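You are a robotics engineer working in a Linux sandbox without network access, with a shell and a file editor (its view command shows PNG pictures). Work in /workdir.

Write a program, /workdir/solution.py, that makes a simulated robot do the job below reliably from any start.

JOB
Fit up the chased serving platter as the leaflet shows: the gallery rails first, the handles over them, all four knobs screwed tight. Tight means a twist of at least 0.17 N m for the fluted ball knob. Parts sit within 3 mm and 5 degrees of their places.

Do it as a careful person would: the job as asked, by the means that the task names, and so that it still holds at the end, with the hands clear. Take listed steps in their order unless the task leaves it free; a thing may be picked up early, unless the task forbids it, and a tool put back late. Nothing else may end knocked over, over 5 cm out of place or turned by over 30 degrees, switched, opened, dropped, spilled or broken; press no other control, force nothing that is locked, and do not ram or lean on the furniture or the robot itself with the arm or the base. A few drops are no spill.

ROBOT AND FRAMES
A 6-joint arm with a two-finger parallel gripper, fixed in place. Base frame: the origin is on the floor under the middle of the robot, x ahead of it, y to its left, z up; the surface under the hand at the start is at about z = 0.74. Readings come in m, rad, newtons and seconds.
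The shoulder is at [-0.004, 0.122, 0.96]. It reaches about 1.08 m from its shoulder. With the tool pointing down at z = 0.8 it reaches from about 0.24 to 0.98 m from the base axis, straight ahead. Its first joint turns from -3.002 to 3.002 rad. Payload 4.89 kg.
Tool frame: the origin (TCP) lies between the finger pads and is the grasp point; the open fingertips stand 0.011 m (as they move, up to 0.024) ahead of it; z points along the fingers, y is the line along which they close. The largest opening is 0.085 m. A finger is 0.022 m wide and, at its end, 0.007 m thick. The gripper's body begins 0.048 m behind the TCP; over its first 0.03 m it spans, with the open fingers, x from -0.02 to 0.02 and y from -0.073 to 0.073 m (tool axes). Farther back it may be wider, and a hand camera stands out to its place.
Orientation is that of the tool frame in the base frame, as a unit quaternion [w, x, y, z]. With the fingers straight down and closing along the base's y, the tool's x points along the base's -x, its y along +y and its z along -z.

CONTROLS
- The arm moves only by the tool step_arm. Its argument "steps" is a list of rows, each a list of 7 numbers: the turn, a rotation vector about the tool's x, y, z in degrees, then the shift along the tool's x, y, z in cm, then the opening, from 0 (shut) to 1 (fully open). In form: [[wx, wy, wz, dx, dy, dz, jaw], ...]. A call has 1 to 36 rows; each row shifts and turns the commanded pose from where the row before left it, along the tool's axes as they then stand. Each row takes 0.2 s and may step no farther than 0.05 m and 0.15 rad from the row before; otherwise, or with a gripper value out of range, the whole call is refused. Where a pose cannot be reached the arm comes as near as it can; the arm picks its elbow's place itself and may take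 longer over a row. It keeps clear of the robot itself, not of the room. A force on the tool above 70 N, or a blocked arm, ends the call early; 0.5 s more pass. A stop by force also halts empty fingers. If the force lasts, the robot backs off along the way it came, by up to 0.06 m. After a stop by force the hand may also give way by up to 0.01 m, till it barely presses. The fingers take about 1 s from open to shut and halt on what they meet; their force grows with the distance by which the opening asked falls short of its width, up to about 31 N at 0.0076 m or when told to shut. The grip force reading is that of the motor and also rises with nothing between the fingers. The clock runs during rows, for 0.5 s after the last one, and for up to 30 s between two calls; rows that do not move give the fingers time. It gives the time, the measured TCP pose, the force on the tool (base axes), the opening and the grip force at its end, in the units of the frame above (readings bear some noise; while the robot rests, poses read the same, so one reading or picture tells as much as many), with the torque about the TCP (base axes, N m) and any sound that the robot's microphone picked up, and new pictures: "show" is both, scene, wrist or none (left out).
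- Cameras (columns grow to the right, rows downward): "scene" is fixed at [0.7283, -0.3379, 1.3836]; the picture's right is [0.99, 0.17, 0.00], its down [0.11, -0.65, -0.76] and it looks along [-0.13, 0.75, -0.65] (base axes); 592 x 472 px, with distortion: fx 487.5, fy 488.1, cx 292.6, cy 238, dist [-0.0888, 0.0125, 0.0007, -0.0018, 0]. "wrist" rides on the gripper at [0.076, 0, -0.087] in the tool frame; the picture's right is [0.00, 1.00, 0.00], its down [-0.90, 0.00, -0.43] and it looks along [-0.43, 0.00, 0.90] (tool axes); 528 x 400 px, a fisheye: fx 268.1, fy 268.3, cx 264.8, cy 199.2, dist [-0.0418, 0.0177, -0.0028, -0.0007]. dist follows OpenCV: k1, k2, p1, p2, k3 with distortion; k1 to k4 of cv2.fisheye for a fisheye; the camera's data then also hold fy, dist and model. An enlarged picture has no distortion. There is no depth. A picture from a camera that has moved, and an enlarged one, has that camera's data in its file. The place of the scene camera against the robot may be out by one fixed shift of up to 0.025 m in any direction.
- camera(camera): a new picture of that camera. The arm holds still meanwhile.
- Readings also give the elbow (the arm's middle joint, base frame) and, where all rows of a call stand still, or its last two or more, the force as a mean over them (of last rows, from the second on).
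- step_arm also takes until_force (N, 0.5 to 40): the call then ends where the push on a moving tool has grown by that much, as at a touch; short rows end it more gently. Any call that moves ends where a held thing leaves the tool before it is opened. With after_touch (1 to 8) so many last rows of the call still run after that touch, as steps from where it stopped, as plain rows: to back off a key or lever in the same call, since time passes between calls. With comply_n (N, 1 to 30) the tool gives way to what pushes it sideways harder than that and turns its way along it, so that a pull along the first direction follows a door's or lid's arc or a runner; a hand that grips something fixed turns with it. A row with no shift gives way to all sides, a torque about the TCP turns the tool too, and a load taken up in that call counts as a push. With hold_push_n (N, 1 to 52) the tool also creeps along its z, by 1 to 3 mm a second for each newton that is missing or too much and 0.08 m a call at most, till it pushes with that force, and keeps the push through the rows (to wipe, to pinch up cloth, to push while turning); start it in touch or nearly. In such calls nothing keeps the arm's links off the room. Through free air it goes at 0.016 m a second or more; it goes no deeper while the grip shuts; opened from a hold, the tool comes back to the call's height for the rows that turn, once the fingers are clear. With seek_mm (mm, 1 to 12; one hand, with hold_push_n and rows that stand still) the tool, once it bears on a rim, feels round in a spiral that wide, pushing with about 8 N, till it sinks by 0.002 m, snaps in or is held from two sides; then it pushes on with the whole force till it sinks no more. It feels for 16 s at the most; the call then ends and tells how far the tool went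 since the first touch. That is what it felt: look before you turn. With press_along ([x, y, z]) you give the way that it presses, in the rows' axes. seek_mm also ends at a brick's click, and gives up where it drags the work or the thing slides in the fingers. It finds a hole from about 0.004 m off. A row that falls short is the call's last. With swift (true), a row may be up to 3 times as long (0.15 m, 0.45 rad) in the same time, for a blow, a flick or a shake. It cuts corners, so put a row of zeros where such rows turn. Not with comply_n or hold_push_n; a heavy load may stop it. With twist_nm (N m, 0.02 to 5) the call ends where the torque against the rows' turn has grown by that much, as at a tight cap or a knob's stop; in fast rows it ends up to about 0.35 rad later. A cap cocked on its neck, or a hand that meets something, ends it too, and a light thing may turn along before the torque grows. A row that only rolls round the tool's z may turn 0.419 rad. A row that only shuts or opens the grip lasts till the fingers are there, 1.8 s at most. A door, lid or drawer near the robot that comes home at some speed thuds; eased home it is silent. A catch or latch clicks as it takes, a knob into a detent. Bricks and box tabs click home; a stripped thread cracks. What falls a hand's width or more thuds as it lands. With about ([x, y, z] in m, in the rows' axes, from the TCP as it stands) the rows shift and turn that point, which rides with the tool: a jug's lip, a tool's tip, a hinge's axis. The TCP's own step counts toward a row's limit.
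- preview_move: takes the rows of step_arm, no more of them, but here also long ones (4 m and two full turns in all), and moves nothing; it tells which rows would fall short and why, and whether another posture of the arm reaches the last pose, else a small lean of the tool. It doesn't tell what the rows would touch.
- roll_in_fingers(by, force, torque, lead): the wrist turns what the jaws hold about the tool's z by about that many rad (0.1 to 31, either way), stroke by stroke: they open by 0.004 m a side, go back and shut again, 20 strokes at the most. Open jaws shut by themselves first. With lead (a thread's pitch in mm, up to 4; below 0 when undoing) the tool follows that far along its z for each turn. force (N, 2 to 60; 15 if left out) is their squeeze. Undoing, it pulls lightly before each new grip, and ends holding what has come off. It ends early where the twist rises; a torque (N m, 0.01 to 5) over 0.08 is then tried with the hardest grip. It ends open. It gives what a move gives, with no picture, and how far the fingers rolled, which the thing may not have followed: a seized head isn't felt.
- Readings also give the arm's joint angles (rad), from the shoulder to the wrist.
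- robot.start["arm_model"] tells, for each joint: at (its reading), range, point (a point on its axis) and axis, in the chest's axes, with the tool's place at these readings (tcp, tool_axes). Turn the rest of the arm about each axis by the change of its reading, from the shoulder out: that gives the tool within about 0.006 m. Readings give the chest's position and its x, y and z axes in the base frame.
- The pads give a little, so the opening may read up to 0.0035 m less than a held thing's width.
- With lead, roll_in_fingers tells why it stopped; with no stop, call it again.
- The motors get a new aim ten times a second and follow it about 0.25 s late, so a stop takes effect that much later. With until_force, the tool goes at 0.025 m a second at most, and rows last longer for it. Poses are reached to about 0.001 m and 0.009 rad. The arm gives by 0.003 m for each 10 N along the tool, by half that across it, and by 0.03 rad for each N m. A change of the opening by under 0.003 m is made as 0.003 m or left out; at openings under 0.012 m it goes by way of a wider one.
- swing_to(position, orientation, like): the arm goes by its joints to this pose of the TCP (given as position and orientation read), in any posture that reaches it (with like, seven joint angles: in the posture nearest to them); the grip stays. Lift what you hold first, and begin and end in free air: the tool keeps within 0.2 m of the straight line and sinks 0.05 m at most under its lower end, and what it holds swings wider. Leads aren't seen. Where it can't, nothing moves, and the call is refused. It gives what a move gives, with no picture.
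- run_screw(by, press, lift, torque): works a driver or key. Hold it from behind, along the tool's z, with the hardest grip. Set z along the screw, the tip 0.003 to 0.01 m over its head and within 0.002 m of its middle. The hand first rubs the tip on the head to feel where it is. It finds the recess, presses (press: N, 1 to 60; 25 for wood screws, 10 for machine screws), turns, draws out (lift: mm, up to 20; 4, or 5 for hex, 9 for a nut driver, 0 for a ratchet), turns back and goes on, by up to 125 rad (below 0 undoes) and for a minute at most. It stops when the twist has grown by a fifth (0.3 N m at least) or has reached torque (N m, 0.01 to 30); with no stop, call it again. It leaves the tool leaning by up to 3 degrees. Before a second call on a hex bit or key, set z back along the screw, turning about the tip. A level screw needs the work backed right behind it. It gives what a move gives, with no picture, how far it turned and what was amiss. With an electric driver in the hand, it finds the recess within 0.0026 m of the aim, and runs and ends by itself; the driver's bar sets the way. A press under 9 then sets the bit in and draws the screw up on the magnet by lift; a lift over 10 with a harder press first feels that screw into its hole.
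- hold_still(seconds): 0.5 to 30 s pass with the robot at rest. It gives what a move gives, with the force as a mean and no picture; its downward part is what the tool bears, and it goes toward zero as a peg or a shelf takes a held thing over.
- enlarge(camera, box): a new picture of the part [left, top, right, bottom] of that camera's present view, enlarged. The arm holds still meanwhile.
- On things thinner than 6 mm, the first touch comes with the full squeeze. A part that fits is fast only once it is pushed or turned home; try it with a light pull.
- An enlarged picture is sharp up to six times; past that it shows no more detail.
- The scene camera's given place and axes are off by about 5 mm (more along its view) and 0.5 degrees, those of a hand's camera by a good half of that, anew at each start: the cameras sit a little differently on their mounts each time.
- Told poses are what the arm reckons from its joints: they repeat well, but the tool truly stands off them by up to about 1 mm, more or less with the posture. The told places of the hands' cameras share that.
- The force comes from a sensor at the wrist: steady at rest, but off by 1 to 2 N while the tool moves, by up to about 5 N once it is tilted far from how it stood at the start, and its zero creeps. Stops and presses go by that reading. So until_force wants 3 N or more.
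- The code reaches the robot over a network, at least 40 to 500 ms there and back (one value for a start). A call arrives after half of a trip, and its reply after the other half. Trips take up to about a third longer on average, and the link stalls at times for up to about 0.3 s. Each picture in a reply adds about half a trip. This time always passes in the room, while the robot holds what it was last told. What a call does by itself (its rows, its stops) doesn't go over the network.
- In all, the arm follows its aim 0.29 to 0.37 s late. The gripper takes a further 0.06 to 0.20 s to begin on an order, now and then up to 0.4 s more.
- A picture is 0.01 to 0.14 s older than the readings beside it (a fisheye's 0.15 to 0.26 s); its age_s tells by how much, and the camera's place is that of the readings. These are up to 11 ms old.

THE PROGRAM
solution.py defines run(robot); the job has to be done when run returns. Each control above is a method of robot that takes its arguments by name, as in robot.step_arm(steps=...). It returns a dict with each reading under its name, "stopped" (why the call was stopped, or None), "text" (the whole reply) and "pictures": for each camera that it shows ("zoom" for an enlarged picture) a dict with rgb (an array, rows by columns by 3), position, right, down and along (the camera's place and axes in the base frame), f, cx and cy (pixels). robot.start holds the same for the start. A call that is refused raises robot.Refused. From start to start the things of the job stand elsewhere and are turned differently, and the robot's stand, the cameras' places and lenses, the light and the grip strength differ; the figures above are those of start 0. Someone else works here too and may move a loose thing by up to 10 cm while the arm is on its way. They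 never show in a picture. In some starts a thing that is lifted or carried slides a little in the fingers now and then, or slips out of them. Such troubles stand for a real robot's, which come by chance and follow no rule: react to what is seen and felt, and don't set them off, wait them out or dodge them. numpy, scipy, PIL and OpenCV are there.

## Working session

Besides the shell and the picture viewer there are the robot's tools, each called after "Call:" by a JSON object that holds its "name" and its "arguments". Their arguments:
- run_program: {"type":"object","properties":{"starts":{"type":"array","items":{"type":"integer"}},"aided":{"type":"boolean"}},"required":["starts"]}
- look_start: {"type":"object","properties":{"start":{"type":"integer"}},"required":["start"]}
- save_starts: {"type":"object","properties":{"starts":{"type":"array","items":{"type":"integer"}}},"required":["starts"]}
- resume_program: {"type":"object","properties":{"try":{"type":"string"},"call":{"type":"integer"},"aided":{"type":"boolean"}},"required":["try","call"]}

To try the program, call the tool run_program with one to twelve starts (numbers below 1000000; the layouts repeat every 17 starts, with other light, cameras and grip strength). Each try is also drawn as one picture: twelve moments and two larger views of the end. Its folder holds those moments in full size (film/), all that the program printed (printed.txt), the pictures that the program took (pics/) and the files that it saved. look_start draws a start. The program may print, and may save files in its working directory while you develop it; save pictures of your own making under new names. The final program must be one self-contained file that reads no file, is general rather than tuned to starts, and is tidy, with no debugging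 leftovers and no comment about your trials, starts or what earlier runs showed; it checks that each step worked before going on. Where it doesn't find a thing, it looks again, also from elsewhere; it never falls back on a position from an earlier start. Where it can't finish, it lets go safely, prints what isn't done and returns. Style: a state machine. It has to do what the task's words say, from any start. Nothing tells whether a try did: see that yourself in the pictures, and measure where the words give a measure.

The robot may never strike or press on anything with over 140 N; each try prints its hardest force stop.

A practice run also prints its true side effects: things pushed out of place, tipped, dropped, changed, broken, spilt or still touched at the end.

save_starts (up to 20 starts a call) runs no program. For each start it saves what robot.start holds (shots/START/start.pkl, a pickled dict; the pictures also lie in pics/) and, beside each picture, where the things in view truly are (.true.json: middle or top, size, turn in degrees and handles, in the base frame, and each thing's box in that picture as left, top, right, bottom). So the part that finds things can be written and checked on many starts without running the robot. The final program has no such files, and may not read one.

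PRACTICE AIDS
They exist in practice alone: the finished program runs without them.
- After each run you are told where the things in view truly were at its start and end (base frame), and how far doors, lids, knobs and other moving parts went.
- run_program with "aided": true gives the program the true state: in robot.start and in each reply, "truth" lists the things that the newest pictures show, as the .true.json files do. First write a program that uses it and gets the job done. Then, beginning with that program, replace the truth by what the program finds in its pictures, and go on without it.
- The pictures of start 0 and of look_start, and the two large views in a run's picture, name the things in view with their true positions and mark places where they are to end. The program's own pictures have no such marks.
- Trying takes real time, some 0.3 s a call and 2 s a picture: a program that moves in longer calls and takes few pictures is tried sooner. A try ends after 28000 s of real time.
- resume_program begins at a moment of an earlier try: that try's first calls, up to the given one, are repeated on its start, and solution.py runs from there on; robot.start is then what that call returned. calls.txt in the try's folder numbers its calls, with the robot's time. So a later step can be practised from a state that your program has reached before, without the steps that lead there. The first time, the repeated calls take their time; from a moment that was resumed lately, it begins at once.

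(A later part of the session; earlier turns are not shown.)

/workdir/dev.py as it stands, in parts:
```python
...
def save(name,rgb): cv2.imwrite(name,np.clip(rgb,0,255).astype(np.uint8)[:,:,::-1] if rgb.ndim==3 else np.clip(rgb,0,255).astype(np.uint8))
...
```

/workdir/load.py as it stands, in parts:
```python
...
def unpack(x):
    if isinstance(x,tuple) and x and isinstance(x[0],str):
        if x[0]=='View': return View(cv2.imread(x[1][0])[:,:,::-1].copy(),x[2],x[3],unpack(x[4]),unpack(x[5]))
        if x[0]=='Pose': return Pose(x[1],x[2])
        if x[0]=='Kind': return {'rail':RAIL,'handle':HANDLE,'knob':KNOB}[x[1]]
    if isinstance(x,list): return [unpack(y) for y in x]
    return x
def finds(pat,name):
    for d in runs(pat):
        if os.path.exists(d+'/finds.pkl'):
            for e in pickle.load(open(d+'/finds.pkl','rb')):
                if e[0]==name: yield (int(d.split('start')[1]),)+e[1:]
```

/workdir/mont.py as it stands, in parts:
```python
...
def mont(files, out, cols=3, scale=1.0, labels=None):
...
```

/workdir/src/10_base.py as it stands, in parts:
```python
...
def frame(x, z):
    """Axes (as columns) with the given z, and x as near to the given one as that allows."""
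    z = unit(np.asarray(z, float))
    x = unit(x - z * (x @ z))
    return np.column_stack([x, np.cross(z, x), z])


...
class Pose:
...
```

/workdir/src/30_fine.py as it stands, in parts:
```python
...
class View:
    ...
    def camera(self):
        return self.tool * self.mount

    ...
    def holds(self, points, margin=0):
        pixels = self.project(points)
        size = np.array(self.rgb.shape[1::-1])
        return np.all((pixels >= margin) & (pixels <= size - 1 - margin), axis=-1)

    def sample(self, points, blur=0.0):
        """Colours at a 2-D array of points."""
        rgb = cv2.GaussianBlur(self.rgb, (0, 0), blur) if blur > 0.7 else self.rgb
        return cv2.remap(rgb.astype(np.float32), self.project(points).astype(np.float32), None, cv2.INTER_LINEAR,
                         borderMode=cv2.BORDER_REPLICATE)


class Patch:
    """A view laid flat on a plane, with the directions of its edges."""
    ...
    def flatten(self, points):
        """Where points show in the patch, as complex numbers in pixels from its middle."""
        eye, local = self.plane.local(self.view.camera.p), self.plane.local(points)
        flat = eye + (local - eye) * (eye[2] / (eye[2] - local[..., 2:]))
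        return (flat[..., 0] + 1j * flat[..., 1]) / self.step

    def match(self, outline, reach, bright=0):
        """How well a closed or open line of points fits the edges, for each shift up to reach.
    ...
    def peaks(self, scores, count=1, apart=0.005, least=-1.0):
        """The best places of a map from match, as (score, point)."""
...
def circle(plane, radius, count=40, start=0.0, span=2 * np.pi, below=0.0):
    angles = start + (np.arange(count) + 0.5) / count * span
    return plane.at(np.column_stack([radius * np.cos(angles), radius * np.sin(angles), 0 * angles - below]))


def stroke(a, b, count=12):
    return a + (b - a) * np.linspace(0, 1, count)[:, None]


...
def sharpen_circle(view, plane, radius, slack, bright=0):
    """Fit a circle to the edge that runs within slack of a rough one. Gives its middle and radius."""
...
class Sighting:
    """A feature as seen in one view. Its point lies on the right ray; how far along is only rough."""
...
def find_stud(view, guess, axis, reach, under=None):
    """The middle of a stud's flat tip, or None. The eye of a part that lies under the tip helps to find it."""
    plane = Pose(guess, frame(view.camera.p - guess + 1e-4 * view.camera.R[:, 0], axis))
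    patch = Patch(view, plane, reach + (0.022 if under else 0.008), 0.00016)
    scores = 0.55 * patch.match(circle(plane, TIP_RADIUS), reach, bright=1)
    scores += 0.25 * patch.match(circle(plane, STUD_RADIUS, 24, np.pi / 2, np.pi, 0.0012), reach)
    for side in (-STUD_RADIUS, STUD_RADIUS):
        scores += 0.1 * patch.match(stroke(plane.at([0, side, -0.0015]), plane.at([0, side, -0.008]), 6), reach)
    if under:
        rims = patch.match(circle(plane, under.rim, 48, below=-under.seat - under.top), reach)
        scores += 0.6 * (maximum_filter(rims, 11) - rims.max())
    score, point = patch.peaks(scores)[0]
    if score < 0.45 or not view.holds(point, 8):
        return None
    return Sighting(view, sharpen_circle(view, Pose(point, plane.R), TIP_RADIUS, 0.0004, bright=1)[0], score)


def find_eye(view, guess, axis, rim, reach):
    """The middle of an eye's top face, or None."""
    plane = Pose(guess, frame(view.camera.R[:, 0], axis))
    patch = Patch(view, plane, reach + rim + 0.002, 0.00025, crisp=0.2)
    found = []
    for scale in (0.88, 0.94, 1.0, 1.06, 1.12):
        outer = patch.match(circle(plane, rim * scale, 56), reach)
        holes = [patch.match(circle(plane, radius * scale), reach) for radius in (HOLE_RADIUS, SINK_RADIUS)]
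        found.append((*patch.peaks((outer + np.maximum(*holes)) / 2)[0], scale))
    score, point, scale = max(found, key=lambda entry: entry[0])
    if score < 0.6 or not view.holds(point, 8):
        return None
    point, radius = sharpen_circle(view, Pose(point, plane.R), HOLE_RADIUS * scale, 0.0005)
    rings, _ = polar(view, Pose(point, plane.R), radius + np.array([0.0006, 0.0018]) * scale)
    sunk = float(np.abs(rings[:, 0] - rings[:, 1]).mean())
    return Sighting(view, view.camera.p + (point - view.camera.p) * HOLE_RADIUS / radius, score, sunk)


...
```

```bash
cd /workdir && cat src/50_inspect.py src/60_plan.py; cat rec.py load.py replay.py dev.py tr.sh show.py
```

```text
# ---------------------------------------------------------------- finding and measuring

ANYHOW = (0.03, 0.03, 0.02, 0.1, 0.1, 0.3)      # how far a pose may be off: shifts, then turns
BARELY = (0.002, 0.002, 0.0002, 0.001, 0.001, 0.004)
ENDWISE = (0.03, 0.03, 0.02, 1e-4, 0.2, 0.3)    # two eyes do not tell how a bar is rolled


class Inspector:
    """Takes the hand camera to where it can see, and makes poses of what it sees."""

    def __init__(self, robot, arm, bench):
        self.arm, self.bench, self.camera = arm, bench, Camera(robot, arm)
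        self.surveys = 0
        self.stud_views = []    # (stud, view) from the newest measurement of the platter

    def survey(self):
        """Look the whole work place over, each time from other places. Gives the platter's and the parts' rough poses."""
        rows, columns = (((-0.11, 0.13), np.linspace(-0.39, 0.39, 4)),
                         ((-0.13, 0.06, 0.24), np.linspace(-0.48, 0.48, 5)))[self.surveys % 2]
        views = []
        for k, row in enumerate(rows):
            for column in columns[::(-1) ** k]:
                target = self.bench.board.at([row, column, 0])
                if self.bench.stand(target, self.bench.yaw, 0.33, 0.04):
                    views.append(self.camera.look(target, 0.17))
        self.surveys += 1
        board = self.bench.board = refine_board(views, self.bench.board)
        found = spot_parts(views, board.shifted(0.01 * UP))
        return spot_platter(views, board), [(score, part) for score, middle, part in found if board.local(middle)[0] < 0.3]

    def platter(self, guess, tops, swing):
        """The platter's exact pose, or None if it is not there. tops tells for some studs what is uppermost on them.

        The first time, more views are taken, and they also tell how the camera sits on the hand.
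        """
        first = self.camera.mount is CAMERA
        model = STUDS + np.outer([tops.get(k) is KNOB for k in range(4)], UP) * (KNOB.seat + KNOB.top)
        yaw = self.arm.plane_of(Pose(guess.p, tool_axes(0)))
        self.stud_views = []
        for roll, orbit in [(swing, 0.3), (swing, -0.3)] + first * [(2.1, 0), (0, 0), (-2.1, 0)]:
            if self.bench.stand(guess.p, yaw + roll, 0.3, 0.055, orbit=orbit):
                self.stud_views += [(k, self.camera.look(guess.at(model[k]), 0.034)) for k in range(4)]
        views = [(k, view) for k, view in self.stud_views if k in tops]
        pose = guess
        for reach in (0.016, 0.003):
            points, axis = pose.at(model), pose.R[:, 2]
            seen = [(k, spot_knob(view, points[k], axis, reach) if tops[k] is KNOB
                     else find_stud(view, points[k], axis, reach, tops[k])) for k, view in views]
            pose, mount, kept = fit_pose(pose, model, seen, ANYHOW, CAMERA if first else None)
            for _, view in self.stud_views:
                view.mount = mount or view.mount
        trace("platter", len(kept), len(views), pose.p, np.degrees(pose.R[:2, 2]), np.degrees(bearing(pose.R[:, 0])), mount and 1e3 * (mount.p - CAMERA.p))  #dbg
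        if len(kept) < max(5, 0.6 * len(views)) or len({k for k, _ in kept}) < 3:
            return None
        self.camera.mount = mount or self.camera.mount
        return pose

    def on_seat(self, seat, platter):
        """How far each eye of a part, or a knob, is off its seat, in the platter's axes. None if no part shows there."""
        part, axis = seat.part(platter), platter.R[:, 2]
        seen = [(n, spot_knob(view, point + 0.003 * axis, axis, 0.007) if seat.kind is KNOB
                 else find_rim(view, point, axis, seat.kind.rim, 0.005))
                for n, point in enumerate(part.features) for k, view in self.stud_views if k == seat.studs[n]]
        pose, _, kept = fit_pose(part.pose, part.model, seen, ENDWISE)
        offsets = (pose.at(part.model) - part.features) @ platter.R
        trace("on seat", len(kept), [s and round(s.score, 2) for _, s in seen], np.round(1e3 * offsets, 1).tolist())  #dbg
        return offsets if len(kept) >= 2 * len(seat.studs) else None

    def platter_from_here(self, platter, tops):
        """The platter's pose, trued up by the studs named in tops. None if they are not where they were."""
        tips = platter.at(STUDS)
        seen = [(k, find_stud(self.camera.look(tips[k], 0.022), tips[k], platter.R[:, 2], 0.004, under))
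                for k, under in tops.items()]
        pose, _, kept = fit_pose(platter, STUDS, seen, BARELY)
        trace("check", len(kept), len(tops), [s and round(s.score, 2) for _, s in seen], 1e3 * (pose.p - platter.p), np.degrees(rotvec_of(platter.R.T @ pose.R)))  #dbg
        return pose if len(kept) == len(tops) and pose.near(platter, 0.0025, 0.02) else None

    def part(self, guess):
        """A part's exact pose, or None if it is not about where it is thought to be."""
        return self.knob(guess) if guess.kind is KNOB else self.bar(guess)

    def bar(self, guess):
        kind, middle = guess.kind, guess.features.mean(0)
        yaw = self.bench.easy_yaw(bearing(guess.pose.R[:, 0]), middle)
        start = Part(kind, Pose(middle - kind.top * UP, frame(guess.pose.R[:, 0], UP)))
        seen = [(k, find_eye(self.camera.look(eye, 0.03), eye, UP, kind.rim, 0.016)) for side in (0.05, -0.05)
                if self.bench.stand(middle, yaw, 0.12 + 0.6 * kind.span, kind.span / 2 - 0.03, side)
                for k, eye in enumerate(start.features)]
        pose, _, kept = fit_pose(start.pose, start.model, seen, ENDWISE)
        trace(kind.name, len(kept), [s and (round(s.score, 2), round(s.sunk, 2)) for _, s in seen], pose.p, 1e3 * (pose.p - start.pose.p))  #dbg
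        if len(kept) < 3:
            return None
        if kind is RAIL and np.mean([sighting.sunk for _, sighting in kept]) > 0.075:
            pose = pose.nudged([0, 0, kind.top, np.pi, 0, 0])
        return Part(kind, pose)

    def knob(self, guess):
        middle = guess.features[0]
        yaw = self.arm.plane_of(Pose(middle, tool_axes(0)))
        views = [self.camera.look(middle, 0.032) for back, side in ((0.07, 0.06), (-0.01, 0), (0.07, -0.06))
                 if self.bench.stand(middle, yaw, 0.2, back, side)]
        if len(views) < 2:
            return None
        middle, axis, score = find_knob(views, middle, 0.016)
        trace("knob", round(score, 2), middle, axis, 1e3 * (middle - guess.features[0]))  #dbg
        if score < 0.35:
            return None
        axis = UP if angle_between(axis, UP) < 0.6 else axis
        return Part(KNOB, Pose(middle - KNOB.top * axis, frame(np.array([0.6, 0.8, 0.01]), axis)))

    def glimpse(self, part, reach):
        """How far a knob, or the eye of a bar nearest the camera, shows from where it should be, in the tool's axes.

        One view does not tell its distance, so it is taken to lie as far along the tool as it should. None if not seen.
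        """
        point = max(part.features, key=lambda feature: self.arm.pose.local(feature)[0])
        view, axis = self.camera.look(point, part.kind.rim + reach), part.pose.R[:, 2]
        if part.kind is KNOB:
            sighting = spot_knob(view, point, axis, reach)
        else:
            sighting = find_eye(view, point, axis * np.sign(axis[2]), part.kind.rim, reach)
        trace("glimpse", sighting and (round(sighting.score, 2), (1e3 * (view.tool.local(view.onto(sighting.point, point, view.tool.R[:, 2])) - self.arm.pose.local(point))).round(2).tolist()[:2], round(1e3 * (view.tool.local(sighting.point) - self.arm.pose.local(point))[2], 1)), self.arm.reading["width"])  #dbg
        return sighting and view.tool.local(view.onto(sighting.point, point, view.tool.R[:, 2])) - self.arm.pose.local(point)


# ---------------------------------------------------------------- planning grips and resting places

@dataclass
class Grip:
    tool: Pose
    opening: float
    square: bool                # whether the part then lies in the fingers as it has to for fitting


def grips_for(part):
    """Poses of the tool that take the part, each with its cost: squarely if it stands, else so that it can be stood up."""
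    kind, up = part.kind, part.pose.R[:, 2]
    if kind is KNOB and part.tilt > 0.6:
        return [(Pose(part.features[0], tool_axes(bearing(-up) + skew, 0.2)).nudged([0, 0, -0.0135, 0, 0, 0]), 0.01 * abs(skew))
                for skew in (0, 0.3, -0.3)]
    if kind is KNOB:
        return [(Pose(part.pose.p + kind.hold[1] * UP, tool_axes(yaw)), 0.0) for yaw in np.arange(24) * np.pi / 12]
    stance = part.pose if part.tilt < 0.8 else part.pose.nudged([0, 0, kind.top, np.pi, 0, 0])
    return [(stance.nudged([0, 0, 0, 0, 0, yaw]) * Pose(np.array([kind.hold[0], 0, kind.hold[1]]), tool_axes(0)), 0.0)
            for yaw in (0, np.pi)]


def plan_grip(bench, part, obstacles):
    """The grip that takes the part with the most room, the least lean and the least roll."""
    on_felt = part.points()[:, 2].min() > bench.board.p[2] - 0.004
    if not on_felt:
        obstacles = np.vstack([obstacles] + [bench.board.at(line) for inset in (0, 0.02, 0.04)
                                             for line in rectangle(BOARD_SIZE - inset, 0.008)])
    options = []
    for wanted, cost in grips_for(part):
        for opening in (part.kind.opening, part.kind.width + 0.009):
            tool = bench.leaned(wanted, wanted.at([0, 0, 0.012]), opening)
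            if tool:
                lean = angle_between(tool.R[:, 2], wanted.R[:, 2])
                merit = min(0.008, clearance(tool, opening, obstacles)) + 0.1 * opening - 0.02 * lean - cost
                square = lean < 1e-3 and part.tilt < 0.6 and (on_felt or part.kind is not KNOB)
                options.append((merit - 0.0003 * abs(bench.arm.roll_of(tool)), Grip(tool, opening, square)))
    if not options:
        raise Trouble(f"a {part.kind.name} is out of reach")
    return max(options, key=lambda option: option[0])[1]


def plan_rest(bench, kind, held, obstacles):
    """A pose of the tool that sets the held part down on free felt, as upright as the hand can turn it."""
    arm, board, up = bench.arm, bench.board, held.R[:, 2]
    way = unit(np.array([0, 1, 0]) if up[2] > 0.9 else up * [1, 1, 0] + 1e-9)
    tilt = min(angle_between(up, -UP), 0.35 if way[0] < -0.4 else 1.08 if kind is KNOB else 0.96)
    level = Pose(np.zeros(3), tool_axes(0) @ turn(tilt * np.cross(-UP, way)).T)
    points = Part(kind, level * held).points()
    level = level.shifted(-np.append(points[:, :2].mean(0), points[:, 2].min()))
    points += level.p
    ground = cKDTree(obstacles[:, :2])
    options = []
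    for yaw in np.arange(24) * np.pi / 12:
        for x in np.linspace(-0.1, 0.1, 5):
            for y in np.linspace(-0.33, 0.33, 23):
                spot = board * Pose(np.array([x, y, 0]), turn(yaw * UP))
                edge = (BOARD_SIZE / 2 - np.abs(board.local(spot.at(points))[:, :2])).min()
                room = min(3 * edge, ground.query(spot.at(points[::4])[:, :2])[0].min() - 0.01)
                tool, over = spot * level, Pose(spot.p + 0.2 * UP, tool_axes(bench.yaw))
                if room > 0.005 and arm.reaches(over) and bench.allows(tool, kind.opening):
                    room = min(0.05, room, 2 * clearance(tool, kind.opening, obstacles))
                    options.append((room - 0.02 * np.linalg.norm(tool.p - arm.pose.p) - 0.002 * abs(arm.roll_of(tool)), tool))
    if not options:
        raise Trouble("there is no free place on the felt")
    return max(options, key=lambda option: option[0])[1]
import pickle, traceback
np.set_printoptions(precision=4,suppress=True,linewidth=200)
class Rec:
    def __init__(s,r): s.r=r; s.start=r.start; s.Refused=r.Refused; s.log=[('start',{},s.strip(r.start))]
    def strip(s,d): return dict(d,pictures={c:{k:v for k,v in p.items() if k!='rgb'} for c,p in (d.get('pictures') or {}).items()})
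    def __getattr__(s,n):
        def f(**k):
            r=getattr(s.r,n)(**k); s.log.append((n,k,s.strip(r))); return r
        return f
_run=run
def run(robot):
    r=Rec(robot)
    try: _run(r)
    except Exception: print(traceback.format_exc()[-900:])
    finally: pickle.dump(r.log,open('log.pkl','wb'))
_T=open('trace.txt','w')
def trace(*a):
    print(*[x.round(4) if isinstance(x,np.ndarray) and np.abs(x).max()<1.3 and x.shape==(3,) and x[2]>0.7 else x.round(2) if isinstance(x,np.ndarray) else round(float(x),4) if isinstance(x,float) else x for x in a],file=_T,flush=True)
LIMIT=1900
import glob
from dev import *
exec(''.join(open(f).read() for f in sorted(glob.glob('/workdir/src/*.py'))))
def trace(*a): pass
def unpack(x):
    if isinstance(x,tuple) and x and isinstance(x[0],str):
        if x[0]=='View': return View(cv2.imread(x[1][0])[:,:,::-1].copy(),x[2],x[3],unpack(x[4]),unpack(x[5]))
        if x[0]=='Pose': return Pose(x[1],x[2])
        if x[0]=='Kind': return {'rail':RAIL,'handle':HANDLE,'knob':KNOB}[x[1]]
    if isinstance(x,list): return [unpack(y) for y in x]
    return x
def finds(pat,name):
    for d in runs(pat):
        if os.path.exists(d+'/finds.pkl'):
            for e in pickle.load(open(d+'/finds.pkl','rb')):
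                if e[0]==name: yield (int(d.split('start')[1]),)+e[1:]
"""replay.py DIR : replays a try with its own solution.py and saves the arguments of the finders to DIR/finds.pkl"""
import sys,os,types
from dev import *
def replay(d,names=('find_stud','find_rim','find_eye','spot_knob','find_knob','spot_parts')):
    L=log(d); src=open(d+'/solution.py').read().split('import pickle, traceback')[0]
    m=types.ModuleType('sol'); sys.modules['sol']=m; G=m.__dict__; exec(src,G)
    G['trace']=lambda *a:None; G['LIMIT']=int(open(d+'/solution.py').read().split('LIMIT=')[-1].split()[0])
    files={id(p['rgb']):(p['file'],i) for i,(n,k,r) in enumerate(L) for p in r['pictures'].values()}
    class R:
        start=L[0][2]; log=[0]
        class Refused(Exception): pass
        def __getattr__(s,n):
            def f(**k):
                e=L[len(s.log)]; s.log.append(0); assert e[0]==n,(len(s.log),n,e[0]); return e[2]
            return f
    def pack(x):
        t=type(x).__name__
        if t=='View': return ('View',files[id(x.rgb)],x.f,x.centre,pack(x.tool),pack(x.mount))
        if t=='Pose': return ('Pose',x.p,x.R)
        if t=='Kind': return ('Kind',x.name)
        if t=='list': return [pack(y) for y in x]
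        return x
    out=[]
    def wrap(n):
        f=G[n]
        def g(*a):
            r=f(*a); fr=sys._getframe(1)
            while fr.f_code.co_name.startswith('<'): fr=fr.f_back
            out.append((n,fr.f_code.co_name,len(R.log),[pack(x) for x in a],(r.point,r.score) if type(r).__name__=='Sighting' else r if n=='find_knob' else None)); return r
        G[n]=g
    for n in names: wrap(n)
    try: G['run'](R())
    except (AssertionError,IndexError) as e: print(d,'diverged',e)
    pickle.dump(out,open(d+'/finds.pkl','wb')); print(d,len(out))
if __name__=='__main__': replay(sys.argv[1])
import pickle, json, numpy as np, cv2, glob, os
from mont import mont
np.set_printoptions(precision=4,suppress=True,linewidth=200)
def loadpic(path):
    d=json.load(open(path[:-4]+'.json'))
    for k in ('position','right','down','along','dist'):
        if k in d: d[k]=np.array(d[k],float)
    d['rgb']=cv2.imread(path)[:,:,::-1].copy()
    return d
def start(i): return pickle.load(open(f'shots/{i}/start.pkl','rb'))
def truth(i):
    out={}
    for c in ('scene','wrist'):
        for t in json.load(open(f'shots/{i}/pics/000_{c}.true.json'))['things']: out[(t['name'],tuple(t['centre']))]=t
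    return list(out.values())
def save(name,rgb): cv2.imwrite(name,np.clip(rgb,0,255).astype(np.uint8)[:,:,::-1] if rgb.ndim==3 else np.clip(rgb,0,255).astype(np.uint8))
def datasets(pat='runs/00[78]_*/data.pkl'):
    for f in sorted(glob.glob(pat),key=lambda f:int(f.split('start')[1].split('/')[0])):
        yield int(f.split('start')[1].split('/')[0]),pickle.load(open(f,'rb'))
def log(d):
    L=pickle.load(open(d+'/log.pkl','rb'))
    F={c:iter(sorted(glob.glob('%s/pics/*_%s.png'%(d,c)),key=lambda f:int(os.path.basename(f).split('_')[0]))) for c in ('scene','wrist','zoom')}
    for i,(n,k,r) in enumerate(L):
        for c,p in r['pictures'].items():
            p['file']=next(F[c]); p['rgb']=cv2.imread(p['file'])[:,:,::-1].copy()
    return L
def runs(pat): return sorted(glob.glob('/workdir/runs/'+pat),key=lambda f:int(f.split('start')[1]))
def things(L,upto=None):
    out={}
    for n,k,r in L[:upto]:
        for t in r.get('truth') or []:
            key=[q for q in out if q[0]==t['name'] and np.linalg.norm(np.subtract(q[1],t['centre']))<0.004]
            out[key[0] if key else (t['name'],tuple(t['centre']))]=t
    return list(out.values())
#!/bin/bash
# tr.sh dir from to : trace lines with the call number of their state
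awk -v a=$2 -v b=$3 '/^==/{c=$4; s=substr($2,1,4); next} {if(c>=a&&c<=b) print c,s,$0}' runs/$1/trace.txt | sed 's/np.float64//g; s/  */ /g' | cut -c1-${4:-140}
from load import *
import sys
def show(d,calls,out='tmp/a.png',cols=4,scale=0.6):
    L=log('runs/'+d)
    idx=[i for i in calls if i<len(L) and 'zoom' in L[i][2]['pictures']]
    return [L[i][2]['pictures']['zoom']['file'] for i in idx],[d[-2:]+':'+str(i) for i in idx]
if __name__=='__main__':
    F=[];Lb=[]
    for a in sys.argv[3:]:
        d,r=a.split(':'); lo,hi=(r.split('-')+[r])[:2]
        f,l=show(d,range(int(lo),int(hi)+1)); F+=f; Lb+=l
    mont(F,'tmp/a.png',int(sys.argv[1]),float(sys.argv[2]),Lb)
```

```bash
cd /workdir && cat > t12.py <<'EOF'
from load import *
from collections import Counter
C=Counter(); F=[];Lb=[]
for st,caller,call,args,res in finds('011_*','find_stud'):
    C[(st,caller,res is None)]+=1
    if res is None and caller=='platter_from_here':
        F.append(args[0][1][0]); Lb.append(f'{st}:{args[0][1][1]}')
for k in sorted(C): print(k,C[k])
print(len(F))
mont(F[::max(1,len(F)//12)][:12],'tmp/a.png',4,0.6,Lb[::max(1,len(F)//12)][:12])
EOF
python3 t12.py
```

```text
(51, 'platter', False) 128
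(51, 'platter_from_here', False) 13
(52, 'platter', False) 128
(52, 'platter_from_here', False) 30
(53, 'platter', False) 128
(53, 'platter_from_here', False) 18
(55, 'platter', False) 120
(55, 'platter', True) 8
(55, 'platter_from_here', False) 15
(56, 'platter', False) 144
(56, 'platter_from_here', False) 12
(59, 'platter', False) 136
(59, 'platter_from_here', False) 13
(61, 'platter', False) 276
(61, 'platter', True) 4
(61, 'platter_from_here', False) 2
(62, 'platter', False) 132
(62, 'platter_from_here', False) 12
(63, 'platter', False) 128
(63, 'platter_from_here', False) 14
(64, 'platter', False) 126
(64, 'platter', True) 2
(64, 'platter_from_here', False) 15
(66, 'platter', False) 221
(66, 'platter', True) 11
(66, 'platter_from_here', False) 10
(66, 'platter_from_here', True) 13
(67, 'platter', False) 316
(67, 'platter', True) 4
(67, 'platter_from_here', False) 23
(67, 'platter_from_here', True) 12
25
```

View /workdir/tmp/a.png

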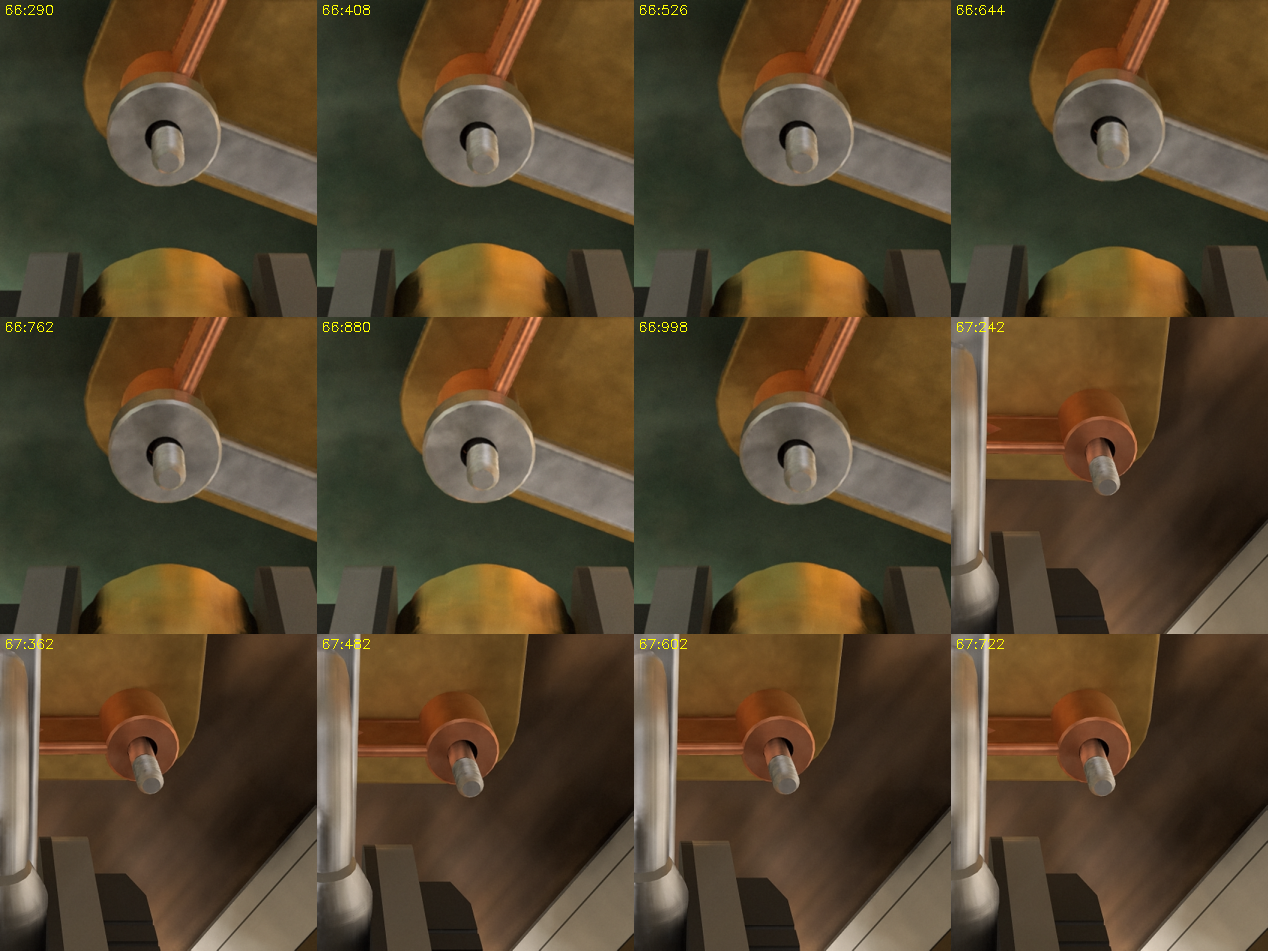

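```bash
cd /workdir && cat > t13.py <<'EOF'
from load import *
import random
random.seed(1)
S={}
for st,caller,call,args,res in finds('011_*','find_stud'):
    if caller=='platter_from_here': S.setdefault(st,[]).append((call,args,res))
tiles=[]
for st in S:
    for call,args,res in random.sample(S[st],min(4,len(S[st]))):
        view,guess,axis,reach,under=unpack(args)
        plane = Pose(guess, frame(view.camera.p - guess + 1e-4 * view.camera.R[:, 0], axis))
        p=Patch(view,plane,0.009,0.00012)
        im=np.clip(p.rgb,0,255).astype(np.uint8).copy()
        cv2.putText(im,f'{st}:{args[0][1][1]} {res and round(res[1],2)}',(2,12),0,0.4,(255,255,0))
        tiles.append(im)
while len(tiles)%8: tiles.append(tiles[0]*0)
save('tmp/a.png',np.vstack([np.hstack(tiles[i:i+8]) for i in range(0,len(tiles),8)]))
EOF
python3 t13.py
```

```text
(no output)
```

View /workdir/tmp/a.png

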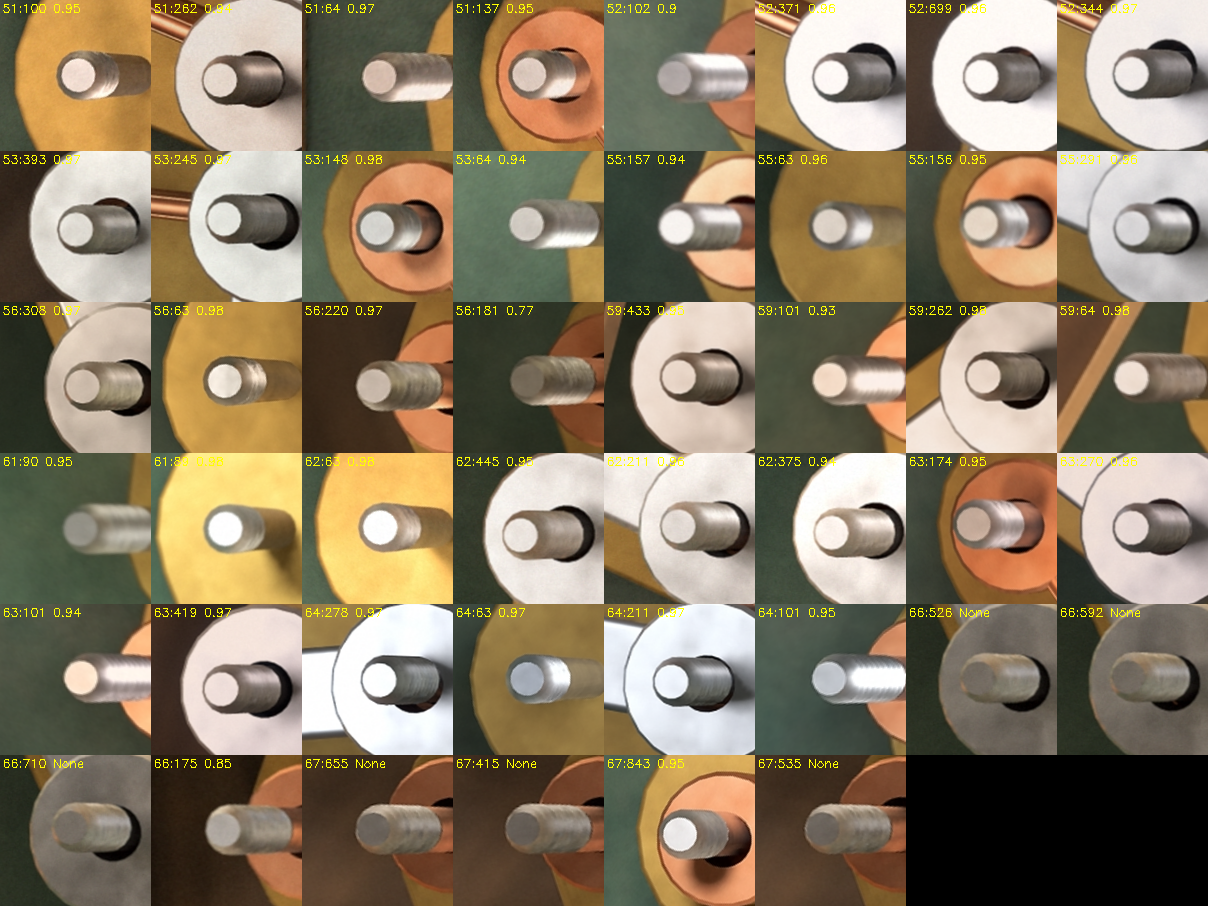

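```bash
cd /workdir && cat > t14.py <<'EOF'
from load import *
import sys,time
def find_stud2(view, guess, axis, reach, under=None):
    plane = Pose(guess, frame(view.camera.p - guess + 1e-4 * view.camera.R[:, 0], axis))
    patch = Patch(view, plane, reach + (0.022 if under else 0.008), 0.00016)
    tip = circle(plane, TIP_RADIUS)
    bright = patch.match(tip, reach, bright=1)
    scores = 0.45 * np.maximum(bright, 0.8 * patch.match(tip, reach))
    scores += 0.3 * patch.match(circle(plane, STUD_RADIUS, 24, np.pi / 2, np.pi, 0.0012), reach)
    for side in (-STUD_RADIUS, STUD_RADIUS):
        scores += 0.125 * patch.match(stroke(plane.at([0, side, -0.0015]), plane.at([0, side, -0.008]), 6), reach)
    if under:
        rims = patch.match(circle(plane, under.rim, 48, below=-under.seat - under.top), reach)
        scores += 0.6 * (maximum_filter(rims, 11) - rims.max())
    score, point = patch.peaks(scores)[0]
    raw=point
    if bright[scores == scores.max()].max() > 0.7:
        point = sharpen_circle(view, Pose(point, plane.R), TIP_RADIUS, 0.0004, bright=1)[0]
    return score, raw, point, bright[scores == scores.max()].max()
out=[]
for k,(st,caller,call,args,res) in enumerate(finds('011_*','find_stud')):
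    if k%2!=int(sys.argv[1]): continue
    if caller=='platter' and res and res[1]>0.8 and k%5: continue
    a=unpack(args); r=find_stud2(*a)
    out.append((st,caller,args,res,r))
pickle.dump(out,open(f'tmp/stud{sys.argv[1]}.pkl','wb'))
EOF
time (OMP_NUM_THREADS=1 python3 t14.py 0 & OMP_NUM_THREADS=1 python3 t14.py 1; wait)
cat > t15.py <<'EOF'
from load import *
O=sum((pickle.load(open(f'tmp/stud{k}.pkl','rb')) for k in (0,1)),[])
d=np.array([(np.linalg.norm(r[1]-res[0]),np.linalg.norm(r[2]-res[0]),res[1],r[0],r[3]) for st,c,a,res,r in O if res])
print(len(d),np.percentile(d[:,0]*1e3,[50,90,99]),(d[:,1]>0.0005).sum(), np.percentile(d[:,3],[1,5,50]))
tiles=[]
for st,c,a,res,r in O:
    if not res or np.linalg.norm(r[2]-res[0])>0.0005:
        view,guess,axis,reach,under=unpack(a)
        plane = Pose(r[2], frame(view.camera.p - guess + 1e-4 * view.camera.R[:, 0], axis))
        p=Patch(view,plane,0.008,0.00014)
        im=np.clip(p.rgb*1.3,0,255).astype(np.uint8).copy()
        cv2.circle(im,(p.n,p.n),1,(255,0,0),-1)
        if res:
            q=p.flatten(res[0]); cv2.circle(im,(int(p.n+q.real),int(p.n+q.imag)),2,(0,255,0),-1)
        cv2.putText(im,f'{st} {reach*1e3:.0f} {res and round(res[1],2)} {r[0]:.2f}',(2,12),0,0.36,(255,255,0))
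        tiles.append(im)
print(len(tiles))
while len(tiles)%11: tiles.append(tiles[0]*0)
save('tmp/a.png',np.vstack([np.hstack(tiles[i:i+11]) for i in range(0,len(tiles),11)]))
EOF
python3 t15.py
```

```text
960 [0.1458 0.3286 4.3682] 31 [0.5138 0.5978 0.7927]
85
real	0m24.565s
user	0m42.098s
sys	0m4.653s
```

View /workdir/tmp/a.png

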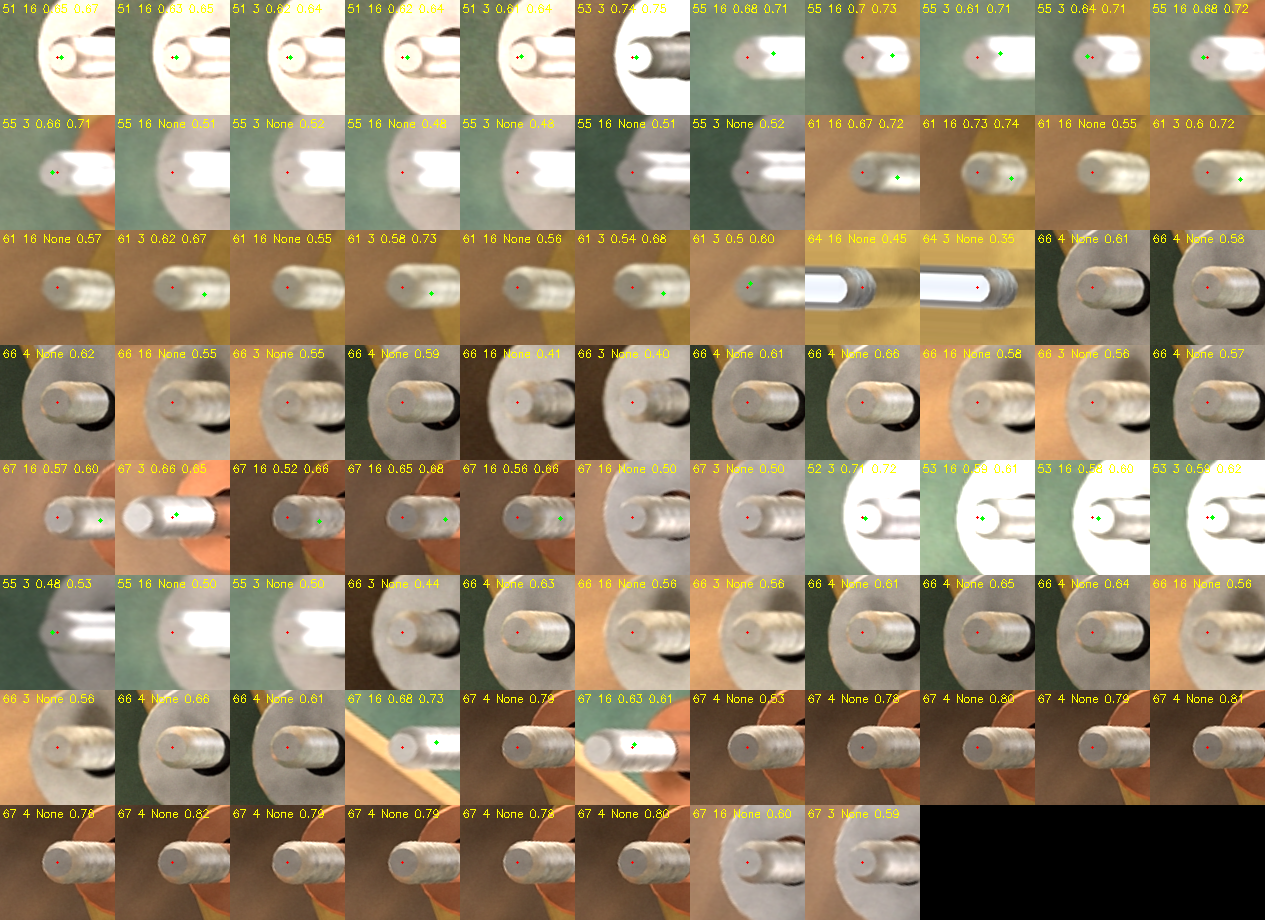

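```bash
cd /workdir && python3 - <<'EOF'
s=open('src/30_fine.py').read()
a=s.index("    scores = 0.55 * patch.match(circle(plane, TIP_RADIUS)"); b=s.index("def find_eye")
s=s[:a]+'''    tip = circle(plane, TIP_RADIUS)
    bright = patch.match(tip, reach, bright=1)
    scores = 0.45 * np.maximum(bright, 0.8 * patch.match(tip, reach))
    scores += 0.3 * patch.match(circle(plane, STUD_RADIUS, 24, np.pi / 2, np.pi, 0.0012), reach)
    for side in (-STUD_RADIUS, STUD_RADIUS):
        scores += 0.125 * patch.match(stroke(plane.at([0, side, -0.0015]), plane.at([0, side, -0.008]), 6), reach)
    if under:
        rims = patch.match(circle(plane, under.rim, 48, below=-under.seat - under.top), reach)
        scores += 0.6 * (maximum_filter(rims, 11) - rims.max())
    score, point = patch.peaks(scores)[0]
    if score < 0.4 or not view.holds(point, 8):
        return None
    if bright.flat[scores.argmax()] > 0.6:
        point, _ = sharpen_circle(view, Pose(point, plane.R), TIP_RADIUS, 0.0004, bright=1)
    return Sighting(view, point, score)


'''+s[b:]
open('src/30_fine.py','w').write(s)
EOF
cat exp1.py; ls runs | tail -12; for d in $(ls -d runs/01[2-9]*); do echo $d; head -c 1500 $d/printed.txt; done
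```

```text
import numpy as np
from scipy.spatial.transform import Rotation
np.set_printoptions(precision=1,suppress=True,linewidth=200)
def run(robot):
    S={'r':robot.start}
    P=lambda: np.array(S['r']['position']); R=lambda: Rotation.from_quat(np.roll(S['r']['orientation'],-1)).as_matrix()
    F=lambda: np.array(S['r'].get('mean force') or S['r']['ft_force'])
    p0=P(); R0=R()
    def go(d,n=1,still=0,**k):
        d=(R0.T@np.array(d,float))/10/n
        S['r']=robot.step_arm(steps=[[0,0,0,*map(float,d),0.0]]*n+[[0]*7]*still,**k); return S['r']['stopped']
    def to(x):
        for _ in range(3):
            e=np.array(x)-1e3*(P()-p0)
            if np.abs(e).max()<0.6: break
            go(np.round(e),still=1)
    go([0,0,0],still=3); f0=F(); print('p0',1e3*p0)
    for dx,dy in [(0,0),(1,0),(2,0),(-1,0),(-2,0),(0,1),(0,2),(0,-1),(0,-2),(1,1),(-1,1),(-1,-1),(1,-1)]:
        to([dx,dy,0]); to([dx,dy,-3]); a=1e3*(P()-p0); out=[]
        for k in range(5):
            go([0,0,-1],still=3); f=F()-f0
            out.append('%.1f:(%.1f %.1f %.1f)'%(-1e3*(P()-p0)[2]-5,*f))
            if f[2]>6 or f[2]<-2: break
        print(a[:2],' '.join(out[1:]))
        st=go([0,0,k+4],n=k+4,until_force=6)
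        if st:
            print('  stuck',F()-f0)
            S['r']=robot.step_arm(steps=[[0,0,-20,0,0,-0.01,0.0]]*8); st=go([0,0,6],n=6,until_force=6); print('  after',st)
            S['r']=robot.step_arm(steps=[[0,0,20,0,0,0,0.0]]*8)
011_start52
011_start53
011_start55
011_start56
011_start59
011_start61
011_start62
011_start63
011_start64
011_start66
011_start67
012_start55
runs/012_start55
p0 [530.5 469.3 828.8]
[0.  0.1] -0.7:(0.0 0.0 0.1) 0.6:(0.0 -0.2 0.4) 1.9:(0.0 -0.1 0.8) 2.2:(-0.8 0.3 3.1)
[1.3 0.4] -0.1:(0.3 -0.2 0.6) 0.9:(0.1 -0.2 1.1) 1.2:(-0.6 -0.4 3.4) 1.3:(-1.4 -0.4 5.5)
[2.5 0.3] 0.2:(-0.2 -0.3 0.1) 0.3:(-0.3 -0.3 2.7) 0.4:(-0.4 -0.5 5.2) 0.4:(-0.6 -0.6 5.8)
[-1.6 -0.4] -0.2:(0.0 -0.3 0.2) 0.8:(0.3 -0.3 0.4) 1.8:(0.6 0.2 0.7) 3.1:(0.9 0.9 2.2)
[-1.8  0.2] 0.6:(0.5 -0.0 0.1) 0.9:(0.5 -0.0 0.1) 2.3:(0.4 0.1 0.2) 3.0:(0.5 -0.1 0.2)
[0.5 0.7] 0.0:(0.6 -0.2 0.3) 0.7:(0.1 -0.6 1.5) 1.0:(-0.5 -0.8 3.0) 1.3:(-1.2 -1.3 5.1)
[0.1 2.1] 0.2:(0.3 -0.1 0.5) 0.4:(0.2 -0.2 3.2) 0.4:(-0.1 -0.3 5.9) 0.4:(-0.6 -0.5 8.1)
[-0.5 -1. ] -0.7:(0.6 -0.2 0.5) 0.7:(0.6 -0.0 0.2) 1.5:(0.1 0.2 1.8) 2.0:(-0.2 0.5 3.3)
[ 0.4 -1.6] 0.2:(0.4 -0.2 0.8) 0.2:(0.2 -0.4 3.4) 0.2:(0.2 -0.3 3.9) 0.2:(-0.2 -0.7 6.1)
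[1. 1.] -0.2:(0.8 -0.5 0.2) 0.3:(0.7 -0.3 2.4) 0.3:(0.2 -0.6 5.5) 0.3:(-0.1 -0.8 7.5)
[-0.8  1.3] 0.5:(0.7 -0.2 0.2) 0.5:(0.7 -0.2 0.1) 1.5:(0.5 -0.3 0.7) 1.9:(0.1 -1.1 2.8)
[-0.7 -0.8] 0.2:(0.6 -0.4 0.2) 1.5:(0.5 -0.4 0.4) 1.4:(0.4 -0.3 0.5) 2.0:(-0.5 0.0 3.0)
[ 0.4 -0.6] 0.6:(0.6 -0.2 0.2) 0.6:(0.5 -0.5 0.3) 1.1:(-0.6 -0.3 2.1) 1.6:(-1.5 -0.2 4.3)
```

```bash
cd /workdir && for d in runs/011_*; do echo $d | tail -c 3; grep -E "^(knob on|first turn|pull)" $d/trace.txt | sed 's/np.float64//g; s/  */ /g' | awk '/^knob on/{printf "on %s %.1f | ", $3,$4} /^first/{printf "turn %.1f %s | ", $3, $4} /^pull/{printf "pull %.1f d %.1f\n",$2,$3}'; done 2>&1 | head -70; grep -h "^roll" runs/011_*/trace.txt | grep -v "^roll [0-9.]* [0-9]* \[.*\] [0-9.]* [-0-9.]* *$" | sed 's/.*\] [0-9.]* [-0-9.]* //' | sed 's/[0-9.]\+ N m/X N m/' | sort | uniq -c
```

```text
51
on True 4.8 | turn 5.1 None | pull 7.0 d 5.1
on True 4.4 | turn 5.0 None | pull 8.0 d 4.9
on True 4.6 | turn 5.1 None | pull 5.9 d 4.8
on True 1.0 | on True 4.3 | turn 4.4 None | pull 6.5 d 4.4
52
on True 1.8 | turn 0.5 None | pull 0.4 d -0.1
on True 0.7 | on True 0.2 | on True 0.6 | on True 1.1 | on True 0.6 | on True 0.4 | on True 1.1 | on True 3.6 | turn 3.9 None | pull 7.8 d 3.6
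on True 1.6 | turn 1.4 None | pull 0.3 d -0.5
on True 1.7 | turn 1.2 None | pull -0.1 d -0.7
on True -2.4 | on True -2.2 | on True -2.3 | on True -1.7 | on True -1.7 | on True -2.4 | on True -2.3 | on True -2.1 | on True -1.9 | on True -2.0 | 53
on True 3.5 | turn 3.1 None | pull -0.2 d 0.2
on True 4.9 | turn 5.3 None | pull 7.5 d 5.2
on True 3.9 | turn 2.7 None | pull 0.2 d 0.9
on True 4.9 | turn 5.1 None | pull 7.0 d 5.2
55
on True 2.5 | turn 1.5 None | pull 0.3 d 0.3
on True 0.1 | on True 2.6 | turn 2.9 None | pull 8.0 d 2.7
on True 5.7 | turn 6.0 None | pull 7.4 d 6.0
on True 5.4 | turn 5.7 None | pull 5.4 d 5.7
56
on True 5.0 | turn 3.5 None | pull 1.9 d 1.7
on True 3.9 | turn 4.2 None | pull 8.3 d 4.0
on False 4.5 | turn 4.9 None | pull 3.3 d 4.0
on True 4.9 | turn 5.1 None | pull 6.3 d 5.1
59
on True 4.4 | turn 4.5 None | pull 2.3 d 3.1
on True 1.9 | turn 1.5 None | pull 0.9 d -0.5
on True 1.5 | on True 4.5 | turn 4.8 None | pull 8.6 d 4.7
on False 5.1 | turn 6.2 None | pull 1.7 d 5.4
61
62
on True 4.3 | turn 4.6 None | pull 7.3 d 4.5
on True 5.4 | turn 5.7 None | pull 7.5 d 5.6
on True 4.3 | turn 4.6 None | pull 7.9 d 4.5
on True 4.6 | turn 4.8 None | pull 5.5 d 4.8
63
on True 2.5 | turn 2.1 None | pull -0.1 d 0.2
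on True 0.8 | on True 0.3 | on True 3.2 | turn -0.5 None | pull 0.8 d -1.2
on True 5.8 | turn 6.3 None | pull 4.9 d 6.3
on False 5.7 | turn 5.4 None | pull 1.7 d 4.9
64
on True 1.4 | on False 4.6 | turn 5.0 None | pull -0.2 d 4.1
on True 1.0 | on True 0.2 | on True 3.3 | turn 2.6 None | pull 0.7 d 0.7
on True 1.8 | turn 1.6 None | pull 0.5 d -0.1
on True 4.9 | turn 5.1 None | pull 5.5 d 5.1
66
on True 0.8 | on False 3.8 | turn 4.4 None | pull 1.6 d 4.4
67
on True 2.0 | turn 1.3 None | pull 0.3 d -0.4
on True 1.3 | on True 2.2 | turn 1.3 None | pull 1.3 d 0.3
      1 it turns too hard, or the strokes slip, at about X N m
      2 the grip shut on nothing
     36 the twist at the wrist rose to the torque asked for
```

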